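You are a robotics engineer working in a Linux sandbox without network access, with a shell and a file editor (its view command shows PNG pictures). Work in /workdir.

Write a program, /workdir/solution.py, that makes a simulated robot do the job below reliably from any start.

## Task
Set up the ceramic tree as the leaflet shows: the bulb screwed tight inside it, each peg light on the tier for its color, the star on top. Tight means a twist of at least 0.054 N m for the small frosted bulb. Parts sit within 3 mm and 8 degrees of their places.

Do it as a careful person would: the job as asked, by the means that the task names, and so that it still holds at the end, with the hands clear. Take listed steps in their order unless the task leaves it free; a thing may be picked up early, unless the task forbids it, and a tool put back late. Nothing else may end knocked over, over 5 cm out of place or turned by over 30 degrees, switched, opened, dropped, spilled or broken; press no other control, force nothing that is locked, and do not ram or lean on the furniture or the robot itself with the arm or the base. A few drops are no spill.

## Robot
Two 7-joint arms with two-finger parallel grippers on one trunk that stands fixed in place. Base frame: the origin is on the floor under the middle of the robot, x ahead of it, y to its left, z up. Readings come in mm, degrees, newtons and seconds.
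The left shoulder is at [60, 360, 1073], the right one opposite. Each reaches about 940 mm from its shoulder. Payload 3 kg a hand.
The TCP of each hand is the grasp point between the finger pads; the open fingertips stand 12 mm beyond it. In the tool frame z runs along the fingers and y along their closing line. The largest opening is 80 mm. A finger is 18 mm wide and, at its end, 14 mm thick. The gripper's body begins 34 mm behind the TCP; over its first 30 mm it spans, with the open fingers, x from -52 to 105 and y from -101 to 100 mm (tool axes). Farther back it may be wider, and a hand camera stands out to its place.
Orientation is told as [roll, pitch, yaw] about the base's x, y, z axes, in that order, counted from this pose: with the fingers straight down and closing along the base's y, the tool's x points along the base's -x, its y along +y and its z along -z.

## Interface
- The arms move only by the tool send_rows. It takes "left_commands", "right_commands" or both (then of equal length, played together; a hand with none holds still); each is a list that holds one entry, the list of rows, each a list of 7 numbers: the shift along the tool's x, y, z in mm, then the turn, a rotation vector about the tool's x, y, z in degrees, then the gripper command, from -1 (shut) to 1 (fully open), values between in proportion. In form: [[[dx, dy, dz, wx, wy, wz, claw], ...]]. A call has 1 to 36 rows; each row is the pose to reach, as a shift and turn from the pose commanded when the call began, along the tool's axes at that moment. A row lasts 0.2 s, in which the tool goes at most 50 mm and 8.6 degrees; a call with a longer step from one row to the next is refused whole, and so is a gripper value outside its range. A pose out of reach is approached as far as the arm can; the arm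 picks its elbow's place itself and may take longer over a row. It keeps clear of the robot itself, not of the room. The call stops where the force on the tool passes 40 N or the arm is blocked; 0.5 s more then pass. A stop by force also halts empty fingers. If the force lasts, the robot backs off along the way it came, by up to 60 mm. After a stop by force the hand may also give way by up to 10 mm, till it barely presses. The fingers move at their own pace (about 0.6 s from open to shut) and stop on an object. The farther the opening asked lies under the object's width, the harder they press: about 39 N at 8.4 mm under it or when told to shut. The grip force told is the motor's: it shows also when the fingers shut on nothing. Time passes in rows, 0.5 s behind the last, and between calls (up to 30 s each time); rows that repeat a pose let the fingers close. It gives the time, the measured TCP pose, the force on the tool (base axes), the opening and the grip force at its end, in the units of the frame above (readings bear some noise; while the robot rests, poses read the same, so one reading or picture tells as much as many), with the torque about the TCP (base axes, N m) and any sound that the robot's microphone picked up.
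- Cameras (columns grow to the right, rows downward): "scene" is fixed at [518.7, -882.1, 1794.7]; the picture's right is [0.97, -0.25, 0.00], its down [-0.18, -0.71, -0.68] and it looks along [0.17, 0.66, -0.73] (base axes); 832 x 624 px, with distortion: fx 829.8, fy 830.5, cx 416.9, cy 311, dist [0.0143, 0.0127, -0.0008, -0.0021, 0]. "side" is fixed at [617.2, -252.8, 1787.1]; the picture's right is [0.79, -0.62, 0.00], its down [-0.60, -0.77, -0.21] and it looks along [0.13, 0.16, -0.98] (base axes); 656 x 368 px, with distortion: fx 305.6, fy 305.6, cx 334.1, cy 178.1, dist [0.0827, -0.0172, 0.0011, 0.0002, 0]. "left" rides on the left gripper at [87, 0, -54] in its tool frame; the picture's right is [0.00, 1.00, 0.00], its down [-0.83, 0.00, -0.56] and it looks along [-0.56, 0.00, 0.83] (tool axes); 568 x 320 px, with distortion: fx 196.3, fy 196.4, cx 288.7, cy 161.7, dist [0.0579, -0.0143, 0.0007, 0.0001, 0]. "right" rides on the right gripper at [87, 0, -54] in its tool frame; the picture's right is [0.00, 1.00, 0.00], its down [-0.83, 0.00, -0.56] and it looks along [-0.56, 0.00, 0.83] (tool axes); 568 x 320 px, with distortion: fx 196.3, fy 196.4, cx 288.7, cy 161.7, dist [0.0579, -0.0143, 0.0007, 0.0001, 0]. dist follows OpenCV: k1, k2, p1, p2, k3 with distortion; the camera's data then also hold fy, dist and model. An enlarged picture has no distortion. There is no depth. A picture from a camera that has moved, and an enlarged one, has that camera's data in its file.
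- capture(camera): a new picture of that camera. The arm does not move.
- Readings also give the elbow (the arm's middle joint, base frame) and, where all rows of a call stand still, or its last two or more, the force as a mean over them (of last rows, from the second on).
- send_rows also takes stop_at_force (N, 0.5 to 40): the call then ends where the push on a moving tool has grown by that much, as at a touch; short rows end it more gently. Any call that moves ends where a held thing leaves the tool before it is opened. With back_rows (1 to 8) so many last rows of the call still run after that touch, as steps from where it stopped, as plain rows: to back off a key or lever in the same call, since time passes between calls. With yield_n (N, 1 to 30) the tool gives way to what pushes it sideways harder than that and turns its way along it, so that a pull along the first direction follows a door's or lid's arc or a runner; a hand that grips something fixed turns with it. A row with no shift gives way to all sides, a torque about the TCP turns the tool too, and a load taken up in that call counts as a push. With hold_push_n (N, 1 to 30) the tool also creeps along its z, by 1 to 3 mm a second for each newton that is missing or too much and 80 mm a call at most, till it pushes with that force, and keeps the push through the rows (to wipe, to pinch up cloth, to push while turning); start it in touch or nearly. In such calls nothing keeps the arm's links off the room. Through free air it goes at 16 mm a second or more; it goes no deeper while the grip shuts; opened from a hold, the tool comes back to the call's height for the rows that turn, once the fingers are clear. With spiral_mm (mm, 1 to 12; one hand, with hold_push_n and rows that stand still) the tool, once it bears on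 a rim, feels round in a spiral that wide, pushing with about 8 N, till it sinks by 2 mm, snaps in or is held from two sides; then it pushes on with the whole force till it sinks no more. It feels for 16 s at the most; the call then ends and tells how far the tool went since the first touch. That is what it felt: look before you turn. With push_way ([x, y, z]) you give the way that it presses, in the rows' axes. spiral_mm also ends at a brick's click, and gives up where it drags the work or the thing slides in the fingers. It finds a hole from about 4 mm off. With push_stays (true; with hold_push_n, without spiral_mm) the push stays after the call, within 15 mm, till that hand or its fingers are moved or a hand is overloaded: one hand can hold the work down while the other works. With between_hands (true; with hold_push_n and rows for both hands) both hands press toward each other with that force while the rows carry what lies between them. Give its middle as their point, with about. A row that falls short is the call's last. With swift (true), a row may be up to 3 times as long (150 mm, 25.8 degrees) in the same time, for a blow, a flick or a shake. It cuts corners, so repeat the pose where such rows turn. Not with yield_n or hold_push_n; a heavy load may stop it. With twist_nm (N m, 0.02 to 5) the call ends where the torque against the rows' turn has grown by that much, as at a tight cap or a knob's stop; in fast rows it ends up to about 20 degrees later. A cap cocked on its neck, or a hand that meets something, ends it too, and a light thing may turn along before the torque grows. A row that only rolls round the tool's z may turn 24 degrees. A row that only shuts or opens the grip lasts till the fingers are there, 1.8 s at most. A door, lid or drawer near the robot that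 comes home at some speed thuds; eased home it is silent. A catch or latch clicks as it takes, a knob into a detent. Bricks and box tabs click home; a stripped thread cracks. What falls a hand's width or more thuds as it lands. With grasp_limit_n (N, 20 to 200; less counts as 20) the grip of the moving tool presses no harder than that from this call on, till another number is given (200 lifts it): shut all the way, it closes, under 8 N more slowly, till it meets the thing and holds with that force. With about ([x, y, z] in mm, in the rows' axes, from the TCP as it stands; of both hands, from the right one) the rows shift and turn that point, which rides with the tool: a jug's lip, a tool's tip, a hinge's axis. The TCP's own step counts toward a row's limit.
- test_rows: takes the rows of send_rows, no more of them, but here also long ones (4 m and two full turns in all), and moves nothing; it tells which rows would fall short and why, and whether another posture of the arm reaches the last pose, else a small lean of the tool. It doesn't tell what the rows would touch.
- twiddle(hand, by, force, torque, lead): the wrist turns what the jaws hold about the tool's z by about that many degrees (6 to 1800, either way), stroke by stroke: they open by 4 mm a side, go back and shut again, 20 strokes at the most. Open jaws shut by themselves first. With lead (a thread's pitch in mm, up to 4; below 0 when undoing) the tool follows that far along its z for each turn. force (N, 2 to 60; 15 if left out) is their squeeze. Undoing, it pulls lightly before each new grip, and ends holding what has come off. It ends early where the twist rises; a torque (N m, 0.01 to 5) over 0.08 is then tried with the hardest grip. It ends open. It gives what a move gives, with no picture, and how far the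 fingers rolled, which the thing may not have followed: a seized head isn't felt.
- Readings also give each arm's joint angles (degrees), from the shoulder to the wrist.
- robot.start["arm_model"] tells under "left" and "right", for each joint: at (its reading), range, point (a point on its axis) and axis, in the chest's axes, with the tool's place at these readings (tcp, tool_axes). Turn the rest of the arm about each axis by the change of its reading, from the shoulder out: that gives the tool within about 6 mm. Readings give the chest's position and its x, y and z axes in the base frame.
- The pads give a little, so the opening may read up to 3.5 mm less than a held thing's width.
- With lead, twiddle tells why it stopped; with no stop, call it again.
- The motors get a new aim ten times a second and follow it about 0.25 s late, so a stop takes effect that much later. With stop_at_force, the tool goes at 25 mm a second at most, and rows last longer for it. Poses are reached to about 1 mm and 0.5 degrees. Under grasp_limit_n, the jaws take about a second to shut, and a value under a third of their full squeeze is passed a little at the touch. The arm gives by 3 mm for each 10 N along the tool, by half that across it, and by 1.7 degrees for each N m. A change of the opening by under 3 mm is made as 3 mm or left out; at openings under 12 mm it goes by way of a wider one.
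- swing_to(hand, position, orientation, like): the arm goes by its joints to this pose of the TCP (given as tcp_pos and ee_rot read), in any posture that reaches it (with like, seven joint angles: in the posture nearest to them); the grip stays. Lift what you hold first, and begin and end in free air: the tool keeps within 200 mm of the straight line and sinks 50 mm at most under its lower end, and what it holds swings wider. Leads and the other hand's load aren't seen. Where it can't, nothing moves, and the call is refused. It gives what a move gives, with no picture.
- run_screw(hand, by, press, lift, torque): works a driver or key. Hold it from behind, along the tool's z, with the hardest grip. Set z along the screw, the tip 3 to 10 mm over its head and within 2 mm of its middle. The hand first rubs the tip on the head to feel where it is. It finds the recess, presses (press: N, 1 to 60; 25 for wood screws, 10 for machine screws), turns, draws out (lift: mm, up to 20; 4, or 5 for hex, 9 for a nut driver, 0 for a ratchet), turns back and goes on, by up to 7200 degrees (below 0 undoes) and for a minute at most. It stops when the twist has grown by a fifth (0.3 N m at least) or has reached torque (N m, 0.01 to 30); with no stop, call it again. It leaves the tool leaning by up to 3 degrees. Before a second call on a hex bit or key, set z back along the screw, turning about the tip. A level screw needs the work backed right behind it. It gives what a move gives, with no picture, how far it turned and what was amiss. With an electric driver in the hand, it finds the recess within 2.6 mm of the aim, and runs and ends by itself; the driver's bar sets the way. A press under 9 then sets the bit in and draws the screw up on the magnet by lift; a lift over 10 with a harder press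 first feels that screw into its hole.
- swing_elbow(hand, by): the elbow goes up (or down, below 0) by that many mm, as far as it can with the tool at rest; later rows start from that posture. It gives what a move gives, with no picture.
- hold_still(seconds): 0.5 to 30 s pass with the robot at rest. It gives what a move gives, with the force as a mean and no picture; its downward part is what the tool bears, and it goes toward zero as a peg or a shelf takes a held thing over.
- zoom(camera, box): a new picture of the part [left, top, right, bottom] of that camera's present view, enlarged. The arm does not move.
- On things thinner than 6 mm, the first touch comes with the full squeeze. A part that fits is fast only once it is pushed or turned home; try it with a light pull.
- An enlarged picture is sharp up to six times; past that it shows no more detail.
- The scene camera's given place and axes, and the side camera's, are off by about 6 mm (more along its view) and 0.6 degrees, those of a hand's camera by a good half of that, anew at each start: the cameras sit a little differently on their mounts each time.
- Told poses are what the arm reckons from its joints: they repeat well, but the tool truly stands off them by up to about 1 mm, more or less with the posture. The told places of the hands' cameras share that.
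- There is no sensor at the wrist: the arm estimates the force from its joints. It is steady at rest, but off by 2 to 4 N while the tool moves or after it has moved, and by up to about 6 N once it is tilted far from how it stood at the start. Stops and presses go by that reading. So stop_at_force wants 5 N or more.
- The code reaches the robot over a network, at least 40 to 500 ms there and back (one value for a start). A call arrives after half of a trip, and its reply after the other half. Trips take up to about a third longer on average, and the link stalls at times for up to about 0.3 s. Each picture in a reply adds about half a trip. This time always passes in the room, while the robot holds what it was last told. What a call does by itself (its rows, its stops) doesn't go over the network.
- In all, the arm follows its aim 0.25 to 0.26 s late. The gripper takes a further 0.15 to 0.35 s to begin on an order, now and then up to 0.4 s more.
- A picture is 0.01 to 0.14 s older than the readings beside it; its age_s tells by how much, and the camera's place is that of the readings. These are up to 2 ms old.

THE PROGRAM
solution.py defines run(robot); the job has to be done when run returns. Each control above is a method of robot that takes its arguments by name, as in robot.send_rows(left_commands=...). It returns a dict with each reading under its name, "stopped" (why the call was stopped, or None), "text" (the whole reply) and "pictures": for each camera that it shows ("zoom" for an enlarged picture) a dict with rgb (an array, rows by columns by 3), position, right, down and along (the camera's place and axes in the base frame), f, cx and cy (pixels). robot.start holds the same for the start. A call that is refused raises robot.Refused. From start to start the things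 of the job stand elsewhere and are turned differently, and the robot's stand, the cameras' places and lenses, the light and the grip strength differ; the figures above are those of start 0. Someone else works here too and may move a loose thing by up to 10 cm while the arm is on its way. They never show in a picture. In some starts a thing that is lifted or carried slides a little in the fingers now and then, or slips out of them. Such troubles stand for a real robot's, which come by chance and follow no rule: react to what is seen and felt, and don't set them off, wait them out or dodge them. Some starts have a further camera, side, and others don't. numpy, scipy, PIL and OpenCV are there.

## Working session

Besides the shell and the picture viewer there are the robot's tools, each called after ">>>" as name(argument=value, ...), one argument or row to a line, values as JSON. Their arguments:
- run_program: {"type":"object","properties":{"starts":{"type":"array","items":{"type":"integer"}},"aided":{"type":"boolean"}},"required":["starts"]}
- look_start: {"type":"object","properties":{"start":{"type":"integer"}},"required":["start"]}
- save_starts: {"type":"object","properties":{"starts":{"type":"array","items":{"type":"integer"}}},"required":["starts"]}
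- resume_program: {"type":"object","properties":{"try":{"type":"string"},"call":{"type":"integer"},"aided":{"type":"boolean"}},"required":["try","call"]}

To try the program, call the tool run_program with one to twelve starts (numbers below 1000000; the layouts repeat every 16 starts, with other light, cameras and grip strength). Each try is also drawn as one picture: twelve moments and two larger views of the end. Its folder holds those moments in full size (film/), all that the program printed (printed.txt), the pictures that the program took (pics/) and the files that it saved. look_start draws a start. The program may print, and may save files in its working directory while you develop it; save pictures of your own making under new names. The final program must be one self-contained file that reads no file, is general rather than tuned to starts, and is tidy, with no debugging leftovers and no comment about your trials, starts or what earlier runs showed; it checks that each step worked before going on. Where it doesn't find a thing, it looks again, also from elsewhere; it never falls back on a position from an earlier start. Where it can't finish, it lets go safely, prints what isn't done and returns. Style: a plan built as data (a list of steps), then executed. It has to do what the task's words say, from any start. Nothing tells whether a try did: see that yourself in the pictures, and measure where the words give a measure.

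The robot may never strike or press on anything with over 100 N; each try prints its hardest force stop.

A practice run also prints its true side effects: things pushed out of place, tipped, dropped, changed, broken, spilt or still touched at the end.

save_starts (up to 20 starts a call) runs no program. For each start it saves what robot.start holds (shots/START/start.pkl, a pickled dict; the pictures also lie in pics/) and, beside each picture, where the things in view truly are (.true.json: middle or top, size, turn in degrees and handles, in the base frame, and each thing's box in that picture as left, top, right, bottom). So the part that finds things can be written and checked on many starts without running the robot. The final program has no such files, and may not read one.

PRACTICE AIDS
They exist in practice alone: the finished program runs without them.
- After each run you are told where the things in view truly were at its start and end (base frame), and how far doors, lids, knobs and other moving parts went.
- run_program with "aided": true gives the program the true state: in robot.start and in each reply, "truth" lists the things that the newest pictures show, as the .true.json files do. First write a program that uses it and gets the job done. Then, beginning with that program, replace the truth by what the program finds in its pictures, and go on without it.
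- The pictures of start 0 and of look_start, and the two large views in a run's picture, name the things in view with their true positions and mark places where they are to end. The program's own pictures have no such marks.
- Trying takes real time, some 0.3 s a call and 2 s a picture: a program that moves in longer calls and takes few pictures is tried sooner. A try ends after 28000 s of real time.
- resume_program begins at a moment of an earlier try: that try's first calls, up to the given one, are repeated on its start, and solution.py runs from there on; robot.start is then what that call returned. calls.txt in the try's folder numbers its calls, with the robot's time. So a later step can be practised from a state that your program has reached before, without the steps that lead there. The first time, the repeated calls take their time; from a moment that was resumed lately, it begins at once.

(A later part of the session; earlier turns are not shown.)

```bash
cd /workdir; ls; wc -l src/*.py; grep -nE '.{121,}' src/*.py; cat mk.sh
```

```text
base.py
bench.py
d2.py
dbg.py
dump.py
ed.py
g1.py
g2.py
g3.py
g4.py
g5.py
g6.py
ik.py
lay.py
lg.sh
m2.py
m3.py
m4.py
mc.py
mc2.py
mc3.py
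mc4.py
mc5.py
mc6.py
mk.sh
mkscenes.py
mock.py
mont.py
off.py
p1.py
p2.py
p3.py
p4.py
p5.py
p6.py
pics
runs
rv.py
shots
solution.py
src
src_018
src_020b
src_023
st.py
start0
syn.py
syp.py
t1.py
t10.py
t11.py
t12.py
t13.py
t2.py
t20.py
t21.py
t22.py
t23.py
t24.py
t25.py
t26.py
t27.py
t28.py
t29.py
t3.py
t30.py
t31.py
t32.py
t33.py
t34.py
t35.py
t36.py
t37.py
t4.py
t40.py
t41.py
t42.py
t43.py
t44.py
t45.py
t46.py
t47.py
t48.py
t49.py
t5.py
t50.py
t51.py
t52.py
t53.py
t54.py
t55.py
t56.py
t57.py
t58.py
t59.py
t6.py
t60.py
t61.py
t62.py
t63.py
t7.py
t8.py
t9.py
tmp
tr.sh
v0.py
x1.py
x2.py
   289 src/a_geometry.py
   314 src/b_vision.py
   263 src/c_search.py
   215 src/d_arms.py
   216 src/e_plan.py
   358 src/f_scene.py
   563 src/g_job.py
  2218 total
src/a_geometry.py:244:        pieces.append(("green", np.vstack([rim, rim * [1.05, 1.05, 1] - 7 * UP, ring(tier.notch_radius / 2, above, 12)])))
src/b_vision.py:149:        return line_edges(view, colour, *(np.broadcast_to(values, points.shape)[seen] for values in (points, along, inward)))
src/b_vision.py:159:        yield shown("black", carry(facing, points), up, -side * facing[:3, 1], points[:, 2] > RIM_TOP + 1.5 - 36 * slope)
src/b_vision.py:163:        yield shown("red", dot + 2.6 * ways, np.cross(sight, ways), -ways, (ways @ outward > -0.3) & (outward @ sight > 0.1))
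src/b_vision.py:265:    """The part is in the fingers as it was, or has slid.  The star is seen edge on, which tells nothing of its distance."""
src/c_search.py:113:        results = [best_shift(views, edges, part.pose @ frame(yaw=turn), offsets, 1.5) for turn in np.arange(-15, 15, 2.5)]
src/c_search.py:125:        mouths = mouths[np.sum(unit(mouths - place_of(tree) - tier.hole_height * UP) * unit(view.eye - mouths), 1) > -0.1]
src/c_search.py:201:    return np.vstack([balls_at(edge[np.any(np.abs(edge[:, :2]) > half - 2.1, axis=1)], 2.6), balls_at(grid(8, 8.0), 8.5)])
src/d_arms.py:17:    camera[:3, :3] = Rotation.from_matrix(np.transpose([picture[way] for way in ("right", "down", "along")])).as_matrix()
src/e_plan.py:60:        grips += [Grip(hold_lying(lean, height, radius, flipped), width, handicap + 0.7 * rank + abs(skew) / 15, False, skew, 10)
src/e_plan.py:70:    return [Grip(frame(yaw=spin) @ hold_lying(lean, 43.7, 4.3, flipped), 40, 1 + abs(lean - 50) / 100, lean < 61 and not flipped)
src/e_plan.py:90:PEG_HANDLING = Handling(standing_grips(11.6, 26.7, 7), lying_grips(5.9, 39, [(21, 11.6), (13, 11.6), (29, 11.6)], (45, 53, 60)),
src/e_plan.py:135:WRIST_BALLS = np.array([(95, 0, -69, 27), (45, 0, -90, 14), (65, 0, -82, 14), (0, 0, -150, 60), (0, 0, -210, 70)], float)
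src/e_plan.py:178:        bulges = np.stack([wrist + 82 * axis for wrist, axis in (hand.wrist(tools, swing) for swing in (-35, 0, 35))], axis=1)
src/f_scene.py:111:        return tree, tree.pose @ np.array([frame(foot, yaw=bearing(-foot) + aside) for foot in feet for aside in asides])
src/f_scene.py:162:                    found.append(Move(hand, part, grip, inv(part.pose) @ poses[pick], aims[place], base, costs[pick, place]))
src/f_scene.py:177:        second = min(options, key=lambda option: option[0] + 3 * abs(option[1] @ way - 0.4) + 0.6 * (option[2] is not hand))
src/f_scene.py:306:        good = (reach.min(1) < 790) & (self.ground.inside(spots) > (35 if part.upright else 60)) & (norm(spots - site, axis=1) > 125)
src/f_scene.py:309:        cost = norm(spots - part.middle, axis=1) / 200 + np.maximum(60 - room, 0) / 15 + np.maximum(reach.min(1) - 720, 0) / 50
src/g_job.py:86:        stand = search_stand(views, np.arange(600, 900, 3) if scene.ground is None else scene.ground.height + np.arange(-3, 13, 3))
src/g_job.py:105:        """Takes over newly found poses of the stand and the tree, with all that is set into them, and forgets the rest."""
src/g_job.py:113:            scene.set_pose(old_stand, shifted(old_stand.pose, (place_of(tree.pose) - place_of(old_stand.pose)) * [1, 1, 0]))
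src/g_job.py:411:        return any(self.park(part) for part in parts) or any(self.unblock(part, [part.middle], can_hold(part)) for part in parts)
src/g_job.py:417:        if not (self.mounted("tree") and self.transfer(self.scene.unmounting_moves(parts, self.site, self.tree_origin))):
src/g_job.py:528:    """The steps in the leaflet's order.  Each act does one piece of its step, and the first step not done comes next."""
#!/bin/bash
cd /workdir; if [ "$1" = clean ]; then cat src/*.py > solution.py; else cat src/*.py dbg.py > solution.py; fi; wc -l solution.py
```

```bash
cd /workdir; cat src/a_geometry.py; 
```

```text
"""Sets up the ceramic tree: bulb into the stand, tree on the stand, peg lights by colour, star on top.

Everything is found with the two hand cameras.  Lengths are in mm, angles in degrees, poses are 4 x 4 matrices.
"""
import itertools
from contextlib import contextmanager, suppress
from dataclasses import dataclass

import cv2
import numpy as np
from numpy.linalg import inv, norm
from scipy import ndimage
from scipy.spatial import cKDTree
from scipy.spatial.distance import cdist
from scipy.spatial.transform import Rotation


# ------------------------------------------------------------------------------------------------ geometry

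UP = np.array([0.0, 0.0, 1.0])
FINGERS_DOWN = np.diag([-1.0, 1.0, -1.0, 1.0])


def frame(position=(0, 0, 0), roll=0.0, pitch=0.0, yaw=0.0):
    pose = np.eye(4)
    pose[:3, :3] = Rotation.from_euler("xyz", [roll, pitch, yaw], degrees=True).as_matrix()
    pose[:3, 3] = position
    return pose


def tool_frame(position, orientation=(0, 0, 0)):
    """The tool pose for a position and an orientation as the robot tells them."""
    return frame(position, *orientation) @ FINGERS_DOWN


def orientation_of(tool):
    return Rotation.from_matrix((tool @ FINGERS_DOWN)[..., :3, :3]).as_euler("xyz", degrees=True)


def place_of(pose):
    return pose[..., :3, 3]


def axis_of(pose):
    return pose[..., :3, 2]


def tilt_of(pose):
    return np.degrees(np.arccos(np.clip(pose[..., 2, 2], -1, 1)))


def yaw_of(pose):
    return bearing(pose[..., :3, 0])


def bearing(vector):
    return np.degrees(np.arctan2(vector[..., 1], vector[..., 0]))


def wrapped(angle, period=360.0):
    return (angle + period / 2) % period - period / 2


def unit(vectors):
    return vectors / np.maximum(norm(vectors, axis=-1, keepdims=True), 1e-9)


def carry(pose, points):
    """Points given in the frame `pose`, told in the frame that `pose` is given in."""
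    return np.asarray(points, float) @ np.swapaxes(pose[..., :3, :3], -1, -2) + (
        place_of(pose) if pose.ndim == 2 else place_of(pose)[..., None, :])


def shifted(pose, offset):
    pose = pose.copy()
    pose[..., :3, 3] += offset
    return pose


def backed(tools, back=0.0, rise=0.0, out=0.0):
    """Tool poses drawn back along the fingers, raised, and drawn out by the level part of a way along the fingers."""
    return shifted(tools, rise * UP - axis_of(tools) * [back + out, back + out, back])


def apart(poses, pose):
    """How far poses are from another one: in mm and in degrees."""
    cosine = (np.sum(poses[..., :3, :3] * pose[:3, :3], axis=(-1, -2)) - 1) / 2
    return norm(place_of(poses) - place_of(pose), axis=-1), np.degrees(np.arccos(np.clip(cosine, -1, 1)))


def blend(pose, other, share):
    """The pose that lies this share of the way to the other one."""
    step = inv(pose) @ other
    step[:3, :3] = Rotation.from_rotvec(share * Rotation.from_matrix(step[:3, :3]).as_rotvec()).as_matrix()
    step[:3, 3] *= share
    return pose @ step


def elevation(vector):
    return np.degrees(np.arcsin(unit(vector)[..., 2]))


def lattice(*spans):
    """All points of a grid; each span is (half width, step)."""
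    return np.array(list(itertools.product(*(np.arange(-half, half + 0.01, step) for half, step in spans))))


SPINS = np.array([frame(yaw=angle) for angle in range(0, 360, 15)])


def ring(radius, height, count, phase=0.0):
    angles = np.radians(phase + np.arange(count) * 360 / count)
    return np.c_[radius * np.cos(angles), radius * np.sin(angles), np.full(count, float(height))]


def lathe(*profile):
    """The points of a round piece with the given (height, radius) profile."""
    return np.vstack([ring(radius, height, 24) for height, radius in profile])


def block(low, high):
    return np.array(list(itertools.product(*zip(low, high))), float)


def balls_at(points, radius):
    points = np.atleast_2d(points)
    return np.c_[points, np.broadcast_to(radius, len(points))]


def ball_ring(radius, height, size):
    return balls_at(ring(radius, height, int(np.ceil(2 * np.pi * radius / size))), size)


def lowest_point(poses, balls):
    return np.min(carry(poses, balls[:, :3])[..., 2] - balls[:, 3], axis=-1)


def ball_row(*profile):
    return np.array([[0, 0, height, radius] for height, radius in profile], float)


# ------------------------------------------------------------------------------------------------ the kit

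@dataclass
class Shape:
    """A part in its own frame: the origin is at its foot, z runs up its axis."""
    pieces: list    # (colour, points of a convex piece): what it looks like
    cores: list     # (colour, balls inside it): what to search for
    balls: np.ndarray   # balls that fill it: what to keep clear of
    middle: float   # the height of its thickest place
    lookalikes: tuple = ()      # turns after which it looks much the same from afar


@dataclass
class Tier:
    """A white star-shaped rim of the tree with the holes that stand on its tips."""
    colour: str
    holes: int
    tips: int
    phase: float
    tip_radius: float
    notch_radius: float
    height: float
    hole_radius: float
    hole_height: float

    def rim(self, angles):
        """The line where the green glaze meets the white rim."""
        from_tip = np.abs(wrapped(angles - self.phase, 360 / self.tips)) * self.tips / 180
        share = np.interp(from_tip, np.linspace(0, 1, 6), [1, 0.78, 0.49, 0.232, 0.058, 0])
        radius = self.notch_radius + share * (self.tip_radius - self.notch_radius)
        turn = np.radians(angles)
        return np.c_[radius * np.cos(turn), radius * np.sin(turn), np.full(len(turn), self.height)]

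    def mouths(self):
        return ring(self.hole_radius, self.hole_height, self.holes, self.phase)


TIERS = [
    Tier("red", 5, 10, 54, 83.6, 66.9, 28.4, 78.2, 38.4),
    Tier("yellow", 4, 8, 45, 63.7, 50.9, 74.3, 58.0, 84.1),
    Tier("blue", 3, 6, 30, 44.8, 35.7, 118.2, 39.1, 128.0),
    Tier("star", 1, 6, 30, 25.7, 21.5, 159.2, 0.0, 196.7),
]
PEG_COLOURS = ("red", "yellow", "blue")
BIG_PARTS = ("stand", "tree")
STEM = 11.0             # how deep a peg or the star sinks into its hole
TREE_SEAT = 34.0        # the tree's foot above the stand's
RIM_TOP, SOCKET_TOP = 42.5, 48.0
BULB_LOOSE = 42.0       # the bulb's foot above the stand's before and after it is screwed in
BULB_HOME = 34.0
BULB_LEAD = 2.6
BULB_TWIST = 0.054
STAND_DOTS = ring(55.3, 20.5, 12)
BOARD_LOW, BOARD_HIGH = 9.0, 22.0


def peg_shape(colour):
    balls = ball_row((2.4, 2.4), (6, 2.4), (9.5, 2.4), (15, 5.6), (18, 5.9), (22, 5.8), (26, 5.0), (30, 4.2),
                     (34, 2.6), (37.5, 1.4))
    stem = lathe((0, 1.4), (1, 2.4), (11, 2.4))
    body = lathe((11, 4.9), (14, 5.8), (22, 5.9), (30.5, 4.3), (39, 0.9))
    return Shape([(colour, stem), (colour, body)], [(colour, balls[1:9] * [1, 1, 1, 0.85])], balls, 19.0,
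                 (frame(39 * UP, roll=180),))


def bulb_shape():
    base = ball_row((5, 5), (8.5, 5.7), (12, 5.7))
    glass = ball_row((20, 7), (26, 10), (31, 11), (36, 10.7), (42, 8), (48, 5))
    pieces = [("brass", lathe((0, 0.8), (0.7, 2.6), (2.2, 4.3), (4.3, 5.5), (15.7, 5.5))),
              ("white", lathe((16, 5.7), (25, 10.9), (37, 11), (52, 4.6), (53, 3.1)))]
    cores = [("white", glass * [1, 1, 1, 0.7]), ("brass", base * [1, 1, 1, 0.6])]
    return Shape(pieces, cores, np.vstack([base, glass]), 31.0)


def star_shape():
    middle, side = 37.2 * UP, np.array([0, 1, 0])
    tips, notches = ring(21, 0, 5, 90)[:, [0, 2, 1]], ring(10, 0, 5, 54)[:, [0, 2, 1]]
    pieces = []
    for k, tip in enumerate(tips):
        arm = np.array([tip, tip * 0.93, notches[k], notches[(k + 1) % 5], [0, 0, 0]])
        half = np.outer([3.2, 3.75, 3.75, 3.75, 3.75], side)
        pieces.append(("yellow", middle + np.vstack([arm + half, arm - half])))
    pieces += [("yellow", lathe(*profile)) for profile in
               ([(0, 1.4), (1, 2.4), (11, 2.4)], [(11, 6), (14, 6)], [(14, 4), (28, 4)])]
    inner = balls_at(middle + np.vstack([tips * 0.3, tips * 0.6]), 4.0)
    balls = np.vstack([inner, balls_at(middle + tips * 0.85, 4.0), ball_row((5, 2.4), (13, 6), (20, 4), (26, 4))])
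    cores = [("yellow", np.vstack([ball_row((37.2, 4)), inner]) * [1, 1, 1, 0.7])]
    return Shape(pieces, cores, balls, 37.2, [frame(middle, pitch=72 * k) @ frame(-middle) for k in range(1, 5)])


def stand_shape():
    pieces = [("black", lathe((34, 11), (SOCKET_TOP, 11))), ("white", lathe((0, 66), (12, 66), (RIM_TOP, 44.5)))]
    balls = [ball_ring(*row) for row in
             ((59, 7, 7), (42, 9, 9), (24, 9, 9), (6, 9, 9), (50, 18, 8),
             (41.2, 31, 4), (41.2, 39, 3.5), (31, 27, 7), (19, 27, 7), (6, 43, 5))]
    return Shape(pieces, [], np.vstack(balls), 41.0)


def tree_shape():
    pieces, balls = [], []
    for tier, above in zip(TIERS, [66.0, 110.0, 152.0, 185.0]):
        rim = tier.rim(tier.phase + np.arange(tier.tips * 8) * 45 / tier.tips)
        pieces.append(("green", np.vstack([rim, rim * [1.05, 1.05, 1] - 7 * UP, ring(tier.notch_radius / 2, above, 12)])))
        balls.append(balls_at(rim - 4 * UP, 4.5))
        balls += [balls_at(rim[::2] * [share, share, 1] + rise * UP, 6.0) for share, rise in ((0.8, 4), (0.62, 15))]
        if tier.hole_radius:
            balls += [balls_at(tier.mouths() - sink * UP, 6.5) for sink in (5, 9)]
    pieces += [("green", lathe((0, 36.5), (25, 36.5))), ("green", lathe((184, 9), (197, 9)))]
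    balls += [ball_ring(30, 8, 7), ball_ring(5, 193, 4), ball_row((187, 9))]
    return Shape(pieces, [], np.vstack(balls), 80.0)


SHAPES = {**{colour: peg_shape(colour) for colour in PEG_COLOURS},
          "bulb": bulb_shape(), "star": star_shape(), "stand": stand_shape(), "tree": tree_shape()}


@dataclass(eq=False)
class Part:
    kind: str
    pose: np.ndarray
    base: "Part" = None     # the part that it has been set into
    examined: bool = False  # whether it was looked at closely where it is now
    past: tuple = ()        # the places that it was picked up from

    @property
    def shape(self):
        return SHAPES[self.kind]

    @property
    def middle(self):
        return carry(self.pose, self.shape.middle * UP)

    @property
    def upright(self):
        return tilt_of(self.pose) < 12

    def balls(self):
        return balls_at(carry(self.pose, self.shape.balls[:, :3]), self.shape.balls[:, 3])

    def lowest(self):
        return lowest_point(self.pose, self.shape.balls)

    def hulls(self):
        return [carry(self.pose, points) for _, points in self.shape.pieces]


def hulls_of(parts):
    return [hull for part in parts for hull in part.hulls()]
```

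```bash
cd /workdir; cat src/b_vision.py; 
```

```text
# ------------------------------------------------------------------------------------------------ pictures

class View:
    """An undistorted picture with the pose of its camera (x right, y down, z along) and of the tool."""

    def __init__(self, picture, camera, tool, gain, opening, load=()):
        self.rgb = picture["rgb"].astype(np.float32) * gain
        self.f, self.centre = picture["f"], np.array([picture["cx"], picture["cy"]]) - 0.5
        self.camera, self.tool, self.opening, self.load = camera, tool, opening, list(load)
        self.size = self.rgb.shape[:2]
        self.cache = {}

    @property
    def eye(self):
        return place_of(self.camera)

    def project(self, points):
        local = (points - self.eye) @ self.camera[:3, :3]
        return local[..., :2] / np.maximum(local[..., 2:], 1.0) * self.f + self.centre

    def scale(self, points):
        """Pixels per mm at these points."""
        return self.f / np.maximum((points - self.eye) @ self.camera[:3, 2], 1.0)

    def rays(self, pixels):
        return np.c_[(pixels - self.centre) / self.f, np.ones(len(pixels))] @ self.camera[:3, :3].T

    @staticmethod
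    def sample(image, pixels):
        return ndimage.map_coordinates(image, [pixels[..., 1], pixels[..., 0]], np.float32, order=1, cval=np.nan)

    def stencil(self, hulls, grow=0):
        """Where these convex pieces lie in the picture."""
        mask = np.zeros(self.size, np.uint8)
        for points in hulls:
            pixels = np.clip(self.project(points[self.scale(points) < self.f / 5]), -8000, 8000)
            if len(pixels):
                cv2.fillConvexPoly(mask, cv2.convexHull(np.round(pixels * 8).astype(np.int32)), 1, shift=3)
        return cv2.dilate(mask, np.ones((2 * grow + 1,) * 2, np.uint8))

    def fingers(self):
        inner = self.opening / 2
        boxes = [((-9, inner + 1, -6), (9, inner + 14, 10)), ((-11, inner + 9, -34), (11, inner + 26, -6))]
        return [carry(self.tool, block(low, high) * [1, side, 1]) for low, high in boxes for side in (-1, 1)]

    def contrast(self, colour):
        """A picture that is bright where things have this colour, in the shade as in the light."""
        if colour not in self.cache:
            shade = (self.rgb.max(2) + 0.6) / 1.3 if colour in (*PEG_COLOURS, "brass") else 1
            self.cache[colour] = self.rgb @ np.array(CONTRASTS[colour], np.float32) / shade
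        return self.cache[colour]

    def mask(self, colour):
        if "masks" not in self.cache:
            self.cache["masks"] = colour_masks(self.rgb)
        return self.cache["masks"][colour]

    def thickness(self, colour):
        """For each pixel, how deep it lies inside a patch of this colour."""
        if (colour, "thickness") not in self.cache:
            mask = cv2.morphologyEx(self.mask(colour).astype(np.uint8), cv2.MORPH_CLOSE, np.ones((3, 3), np.uint8))
            if colour != "white":
                mask = ndimage.binary_fill_holes(mask).astype(np.uint8)
            self.cache[colour, "thickness"] = cv2.distanceTransform(mask, cv2.DIST_L2, 5)
        return self.cache[colour, "thickness"]


CONTRASTS = {"red": (1, -0.8, -0.2), "yellow": (0.5, 0.5, -1), "brass": (0.6, 0.4, -1), "blue": (-0.8, -0.2, 1),
             "white": (0.2, 0.3, 0.5), "black": (-0.3, -0.4, -0.3), "rim": (1, -0.6, 0.6)}


def table_colour(rgb):
    """The commonest near-grey colour of a picture."""
    pixels = rgb.reshape(-1, 3)
    top = pixels.max(1)
    return np.median(pixels[top - pixels.min(1) <= 0.2 * top], axis=0)


def colour_masks(rgb):
    """Colour classes of a picture whose gain makes the table grey, at a level near 1."""
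    hue, saturation, value = cv2.split(cv2.cvtColor(cv2.GaussianBlur(rgb, (0, 0), 0.7), cv2.COLOR_RGB2HSV))
    pale = saturation < 0.13
    level = np.clip(np.median(value[pale]), 0.7, 1.3) if pale.any() else 1.0

    def near(middle, width):
        return np.abs(wrapped(hue - middle)) < width

    return {"red": near(357, 15) & (saturation > 0.42) & (value > 0.25),
            "yellow": (near(47, 11) & (saturation > 0.55) | near(51, 9) & (saturation > 0.38)) & (value > 0.4),
            "brass": near(44, 12) & (saturation > 0.5) | near(48, 8) & (saturation > 0.33),
            "blue": near(225, 22) & (saturation > 0.38) & (value > 0.25),
            "green": near(140, 35) & (saturation > 0.25),
            "wood": near(31, 11) & (saturation > 0.22) & (saturation < 0.65),
            "white": (saturation < 0.2) & (value > 1.14 * level),
            "black": (value < 0.62 * level) & (saturation < 0.4),
            "table": (saturation < 0.1) & (np.abs(value / level - 0.95) < 0.35)}


# ------------------------------------------------------------------------------------------------ fitting

def line_edges(view, colour, points, along, inward):
    """Edge samples on a line; `inward` points to the side that has the colour."""
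    pixels = view.project(points)
    normals = unit(view.project(points + along) - pixels)[:, ::-1] * [1, -1]
    normals *= -np.sign(np.sum((view.project(points + inward) - pixels) * normals, axis=1))[:, None]
    return colour, points, normals


def outline_edges(view, part, ignored, sunk):
    """Edge samples along the outline of a part, but for its stem if that is sunk in a hole."""
    hulls = part.hulls()
    own = view.stencil(hulls)
    for (colour, _), hull in zip(part.shape.pieces, hulls):
        pixels = view.project(hull)
        corners = cv2.convexHull(pixels.astype(np.float32), returnPoints=False)[:, 0]
        corners = np.r_[corners, corners[0]]
        sides = np.diff(pixels[corners], axis=0)
        run = np.r_[0, np.cumsum(norm(sides, axis=1))]
        stations = np.linspace(0, run[-1], int(np.clip(run[-1] / 2, 8, 120)), endpoint=False)
        points = np.transpose([np.interp(stations, run, values) for values in hull[corners].T])
        normals = unit(sides[np.searchsorted(run, stations, "right") - 1])[:, ::-1] * [1, -1]
        seen = view.sample(own | ignored, view.project(points) + 2.5 * normals) == 0
        if sunk:
            seen &= (points - place_of(part.pose)) @ axis_of(part.pose) > STEM - 0.5
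        yield colour, points[seen], normals[seen]


def rim_edges(view, tree, ignored):
    """Edge samples along the visible stretches of the tree's rims."""
    posts = [carry(tree.pose, mouth + lathe((-11, 7.5), (1, 7.5))) for tier in TIERS[:3] for mouth in tier.mouths()]
    hidden = ignored | view.stencil(posts)
    for tier, hull in reversed(list(zip(TIERS, tree.hulls()))):
        angles = np.linspace(0.3, 360.3, tier.tips * 22, endpoint=False)
        points = carry(tree.pose, tier.rim(angles))
        along = unit(carry(tree.pose, tier.rim(angles + 0.2)) - points)
        outward, up = np.cross(along, axis_of(tree.pose)), axis_of(tree.pose)
        seen = np.sum((outward + up) * unit(view.eye - points), axis=1) > 0.4
        seen &= view.sample(hidden, view.project(points)) == 0
        yield line_edges(view, "rim", points[seen], along[seen], (outward - up)[seen])
        hidden = hidden | view.stencil([hull], 2)


def stand_edges(view, stand, ignored):
    """Edge samples round the socket and round those of the red dots that face the camera."""
    def shown(colour, points, along, inward, wanted=True):
        seen = wanted & (view.sample(ignored, view.project(points)) == 0)
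        return line_edges(view, colour, *(np.broadcast_to(values, points.shape)[seen] for values in (points, along, inward)))

    up = axis_of(stand)
    facing = stand @ frame(yaw=bearing(carry(inv(stand), view.eye)))
    ways = ring(1, 0, 60, -60)[:21] @ facing[:3, :3].T
    slope = np.tan(np.radians(elevation(carry(inv(stand), view.eye) - RIM_TOP * UP)))
    yield shown("black", carry(stand, 34.4 * UP) + 11 * ways, np.cross(up, ways), up, slope > 0.42)
    yield shown("black", carry(stand, (SOCKET_TOP - 0.3) * UP) - 10.7 * ways, np.cross(up, ways), ways - up)
    for side in (-1, 1):
        points = np.linspace((1, 11 * side, 35), (1, 11 * side, SOCKET_TOP - 1.5), 15)
        yield shown("black", carry(facing, points), up, -side * facing[:3, 1], points[:, 2] > RIM_TOP + 1.5 - 36 * slope)
    for dot in carry(stand, STAND_DOTS):
        outward, sight = unit(dot - carry(stand, -20 * UP)), unit(view.eye - dot)
        ways = unit(np.cross(sight, ring(1, 0, 16) @ view.camera[:3, :3].T))
        yield shown("red", dot + 2.6 * ways, np.cross(sight, ways), -ways, (ways @ outward > -0.3) & (outward @ sight > 0.1))


PAD_LINES = [((8.75, 3, 9.82), (8.75, 8, 9.82), (0, 0, -1)), ((8.75, 9.15, -4), (8.75, 9.15, 8), (0, -1, 0)),
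             ((7, 7.64, -5.8), (-7, 7.64, -5.8), (0, -1, 0)), ((-8.75, 2, -5.18), (-8.75, 7, -5.18), (0, 0, 1))]


def pad_edges(view, tool):
    """Edge samples along the black finger pads."""
    for (start, end, inward), side in itertools.product(PAD_LINES, (-1, 1)):
        mirror = np.array([1, side, 1])
        points = carry(tool, (np.linspace(start, end, 16) + [0, view.opening / 2, 0]) * mirror)
        yield line_edges(view, "black", points, unit(points[1] - points[0]), tool[:3, :3] @ (inward * mirror))


def trace(view, colour, points, normals, reach):
    """For each edge sample, the plane through the eye in which the nearest strong edge lies, and its strength."""
    pixels = view.project(points)
    span = np.ceil(max(2.0, reach * np.median(view.scale(points))))
    steps = np.arange(-span - 1.5, span + 1.6, 0.5)
    profile = view.sample(view.contrast(colour), pixels[:, None] + normals[:, None] * steps[:, None])
    fall, steps = np.nan_to_num(profile[:, :-4] - profile[:, 4:]), steps[2:-2]
    if colour == "white":
        fall = np.abs(fall)
    best = np.clip(np.argmax(fall * (1 - 0.4 * (steps / steps[-1]) ** 2), axis=1), 1, len(steps) - 2)
    before, peak, after = (fall[np.arange(len(best)), best + k] for k in (-1, 0, 1))
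    offset = steps[best] + np.clip((before - after) / np.minimum(before - 2 * peak + after, -1e-6), -2, 2) / 4
    across = np.sum(((pixels - view.centre) + normals * offset[:, None]) * normals, axis=1) / view.f
    planes = unit(np.c_[normals, -across]) @ view.camera[:3, :3].T
    return planes, np.clip(peak / 0.08 - 0.5, 0, 1)


def fit_edges(views, edges, guess, pivot, play, reach, axes):
    """Moves a pose till its edges lie on those of the pictures.

    `play` holds the expected errors of the guess: three shifts and three turns about `pivot`, along `axes`.
    Returns the pose and the share of the edge samples that agree with it.
    """
    spread = np.r_[play[:3], np.radians(play[3:]), 0.5]
    change, pose, agreed = np.zeros(7), guess, 0.0
    for reach in np.geomspace(reach, 0.8, 5):
        found = [(points, *trace(view, colour, points, normals, reach), np.tile(view.eye, (len(points), 1)),
                  1 / view.scale(points))
                 for view in views for colour, points, normals in edges(view, pose) if len(points)]
        if not found:
            return guess, 0.0
        points, planes, strength, eyes, pixel = (np.concatenate(column) for column in zip(*found))
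        local = carry(inv(pose), points)
        noise = np.hypot(0.1, 0.4 * pixel)
        for _ in range(4):
            points = carry(pose, local)
            miss = np.sum(planes * (points - eyes), axis=1) + change[6] * pixel
            arms = points - pivot - axes @ change[:3]
            slope = np.c_[planes @ axes, np.cross(arms, planes) @ axes, pixel] * spread
            weight = strength / (1 + (miss / np.maximum(reach / 3, noise)) ** 2) / noise ** 2
            weight *= min(1.0, 40 * len(views) / len(miss))
            change += spread * np.linalg.solve(slope.T @ (slope * weight[:, None]) + np.eye(7),
                                               -slope.T @ (weight * miss) - change / np.maximum(spread, 1e-9))
            motion = frame(pivot + axes @ change[:3])
            motion[:3, :3] = Rotation.from_rotvec(axes @ change[3:6]).as_matrix()
            pose = motion @ shifted(guess, -pivot)
        agreed = np.mean(strength * (np.abs(miss) < 3 * noise))
    return pose, agreed


def edges_of(part, views, others=(), held=False, sunk=False):
    """The function that gives the part's edges in a view at a pose."""
    def in_the_way(view):
        nearer = [other for other in others if other not in (part, part.base) and (
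            other.kind == part.kind or other.base is part or view.scale(other.middle) > view.scale(part.middle))]
        return view.stencil(hulls_of(nearer) + view.fingers() + ([] if held else view.load), 2)

    ignored = {view: in_the_way(view) for view in views}
    if part.kind == "tree":
        return lambda view, pose: rim_edges(view, Part("tree", pose), ignored[view])
    if part.kind == "stand":
        return lambda view, pose: stand_edges(view, pose, ignored[view])
    return lambda view, pose: outline_edges(view, Part(part.kind, pose), ignored[view], sunk)


@dataclass
class Guess:
    """Where a fit begins.  The play is along the given axes, or else along the part's own."""
    pose: np.ndarray
    play: tuple
    reach: float
    handicap: float = 0.0
    axes: np.ndarray = None


def fit_part(views, part, guesses, others=(), held=False, sunk=False):
    """The part's pose as the pictures show it, and how well they agree."""
    edges, fits = edges_of(part, views, others, held, sunk), []
    for guess in guesses:
        axes = (guess.pose if guess.axes is None else guess.axes)[:3, :3]
        pose, agreed = fit_edges(views, edges, guess.pose, carry(guess.pose, part.shape.middle * UP),
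                                 np.array(guess.play, float), guess.reach, axes)
        fits.append((agreed - guess.handicap, pose, agreed))
    return max(fits, key=lambda fit: fit[0])[1:]


def held_guesses(part, tool):
    """The part is in the fingers as it was, or has slid.  The star is seen edge on, which tells nothing of its distance."""
    depth = part.kind != "star"
    firm = (0.7, 0.5, 0.7, 0.5, 0.5, 1) if part.kind in BIG_PARTS else (depth, 0.3, 1, 1, 1, 1)
    return [Guess(part.pose, firm, 3.5, 0, tool), Guess(part.pose, (4 * depth, 0.5, 4, 2, 8, 2), 8.0, 0.12, tool)]


def resting_guesses(part, table, play, reach):
    pose, shifts = part.pose, (play, play, play)
    if part.kind == "stand":
        return [Guess(pose @ frame(yaw=turn), (play, play, min(play, 1.5), 0, 0, 2), reach, abs(turn) / 200)
                for turn in (0, 6, -6, 12, -12)]
    if part.kind == "tree":
        plumb = frame([*part.middle[:2], table + TREE_SEAT if part.base else pose[2, 3]], yaw=yaw_of(pose))
        return [Guess(plumb, (*shifts, 0.2, 0.2, play), reach), Guess(pose, (*shifts, 3, 3, play), reach, 0.1)]
    twist = 2 * play * (part.kind == "star")
    if part.upright:
        plumb = frame(part.middle - part.shape.middle * UP, yaw=yaw_of(pose))
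        return [Guess(plumb, (*shifts, 0, 0, twist), reach), Guess(pose, (*shifts, 10, 10, twist), reach, 0.15)]
    if part.examined:
        return [Guess(pose, (play, play, 0, 0, 0, 3 * play), reach, axes=np.eye(3))]
    others = [pose @ turn for turn in part.shape.lookalikes if tilt_of(pose @ turn) < 125]
    return [Guess(option, (*shifts, 3 * play, 3 * play, twist), reach) for option in (pose, *others)]


def fit_resting(views, part, others, table, play, reach, like=None):
    """The fit for a part that rests on something, within about `play` mm of where it, or else `like`, is."""
    like = like or part
    sunk = tilt_of(like.pose) < 25 and like.pose[2, 3] > table + 5
    return fit_part(views, part, resting_guesses(like, table, play, reach), others, sunk=sunk)


def best_shift(views, edges, pose, offsets, gap):
    """Of the given shifts of a pose, the one whose edges meet the most contrast: (score, shifted pose)."""
    score = np.zeros(len(offsets))
    for view in views:
        for colour, points, normals in edges(view, pose):
            pixels, image = view.project(points + offsets[:, None]), view.contrast(colour)
            step = normals * gap * view.scale(points)[:, None]
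            fall = view.sample(image, pixels - step) - view.sample(image, pixels + step)
            score += np.tanh(np.nan_to_num(fall) / 0.6).sum(1)
    return score.max(), shifted(pose, offsets[np.argmax(score)])


def true_mount(view):
    """The camera's pose on the tool, from where the picture shows the finger pads, and how well they agree."""
    sight = unit(place_of(view.tool) - view.eye)
    axes = np.array([view.tool[:3, 1], np.cross(sight, view.tool[:3, 1]), sight])
    _, tool = best_shift([view], pad_edges, view.tool, lattice((9, 0.6), (9, 0.6), (12, 2)) @ axes, 0.6)
    tool, agreed = fit_edges([view], pad_edges, tool, view.eye, np.array([3, 3, 3, 0.22, 0.22, 0.22]), 1.5, axes.T)
    return inv(tool) @ view.camera, agreed
```

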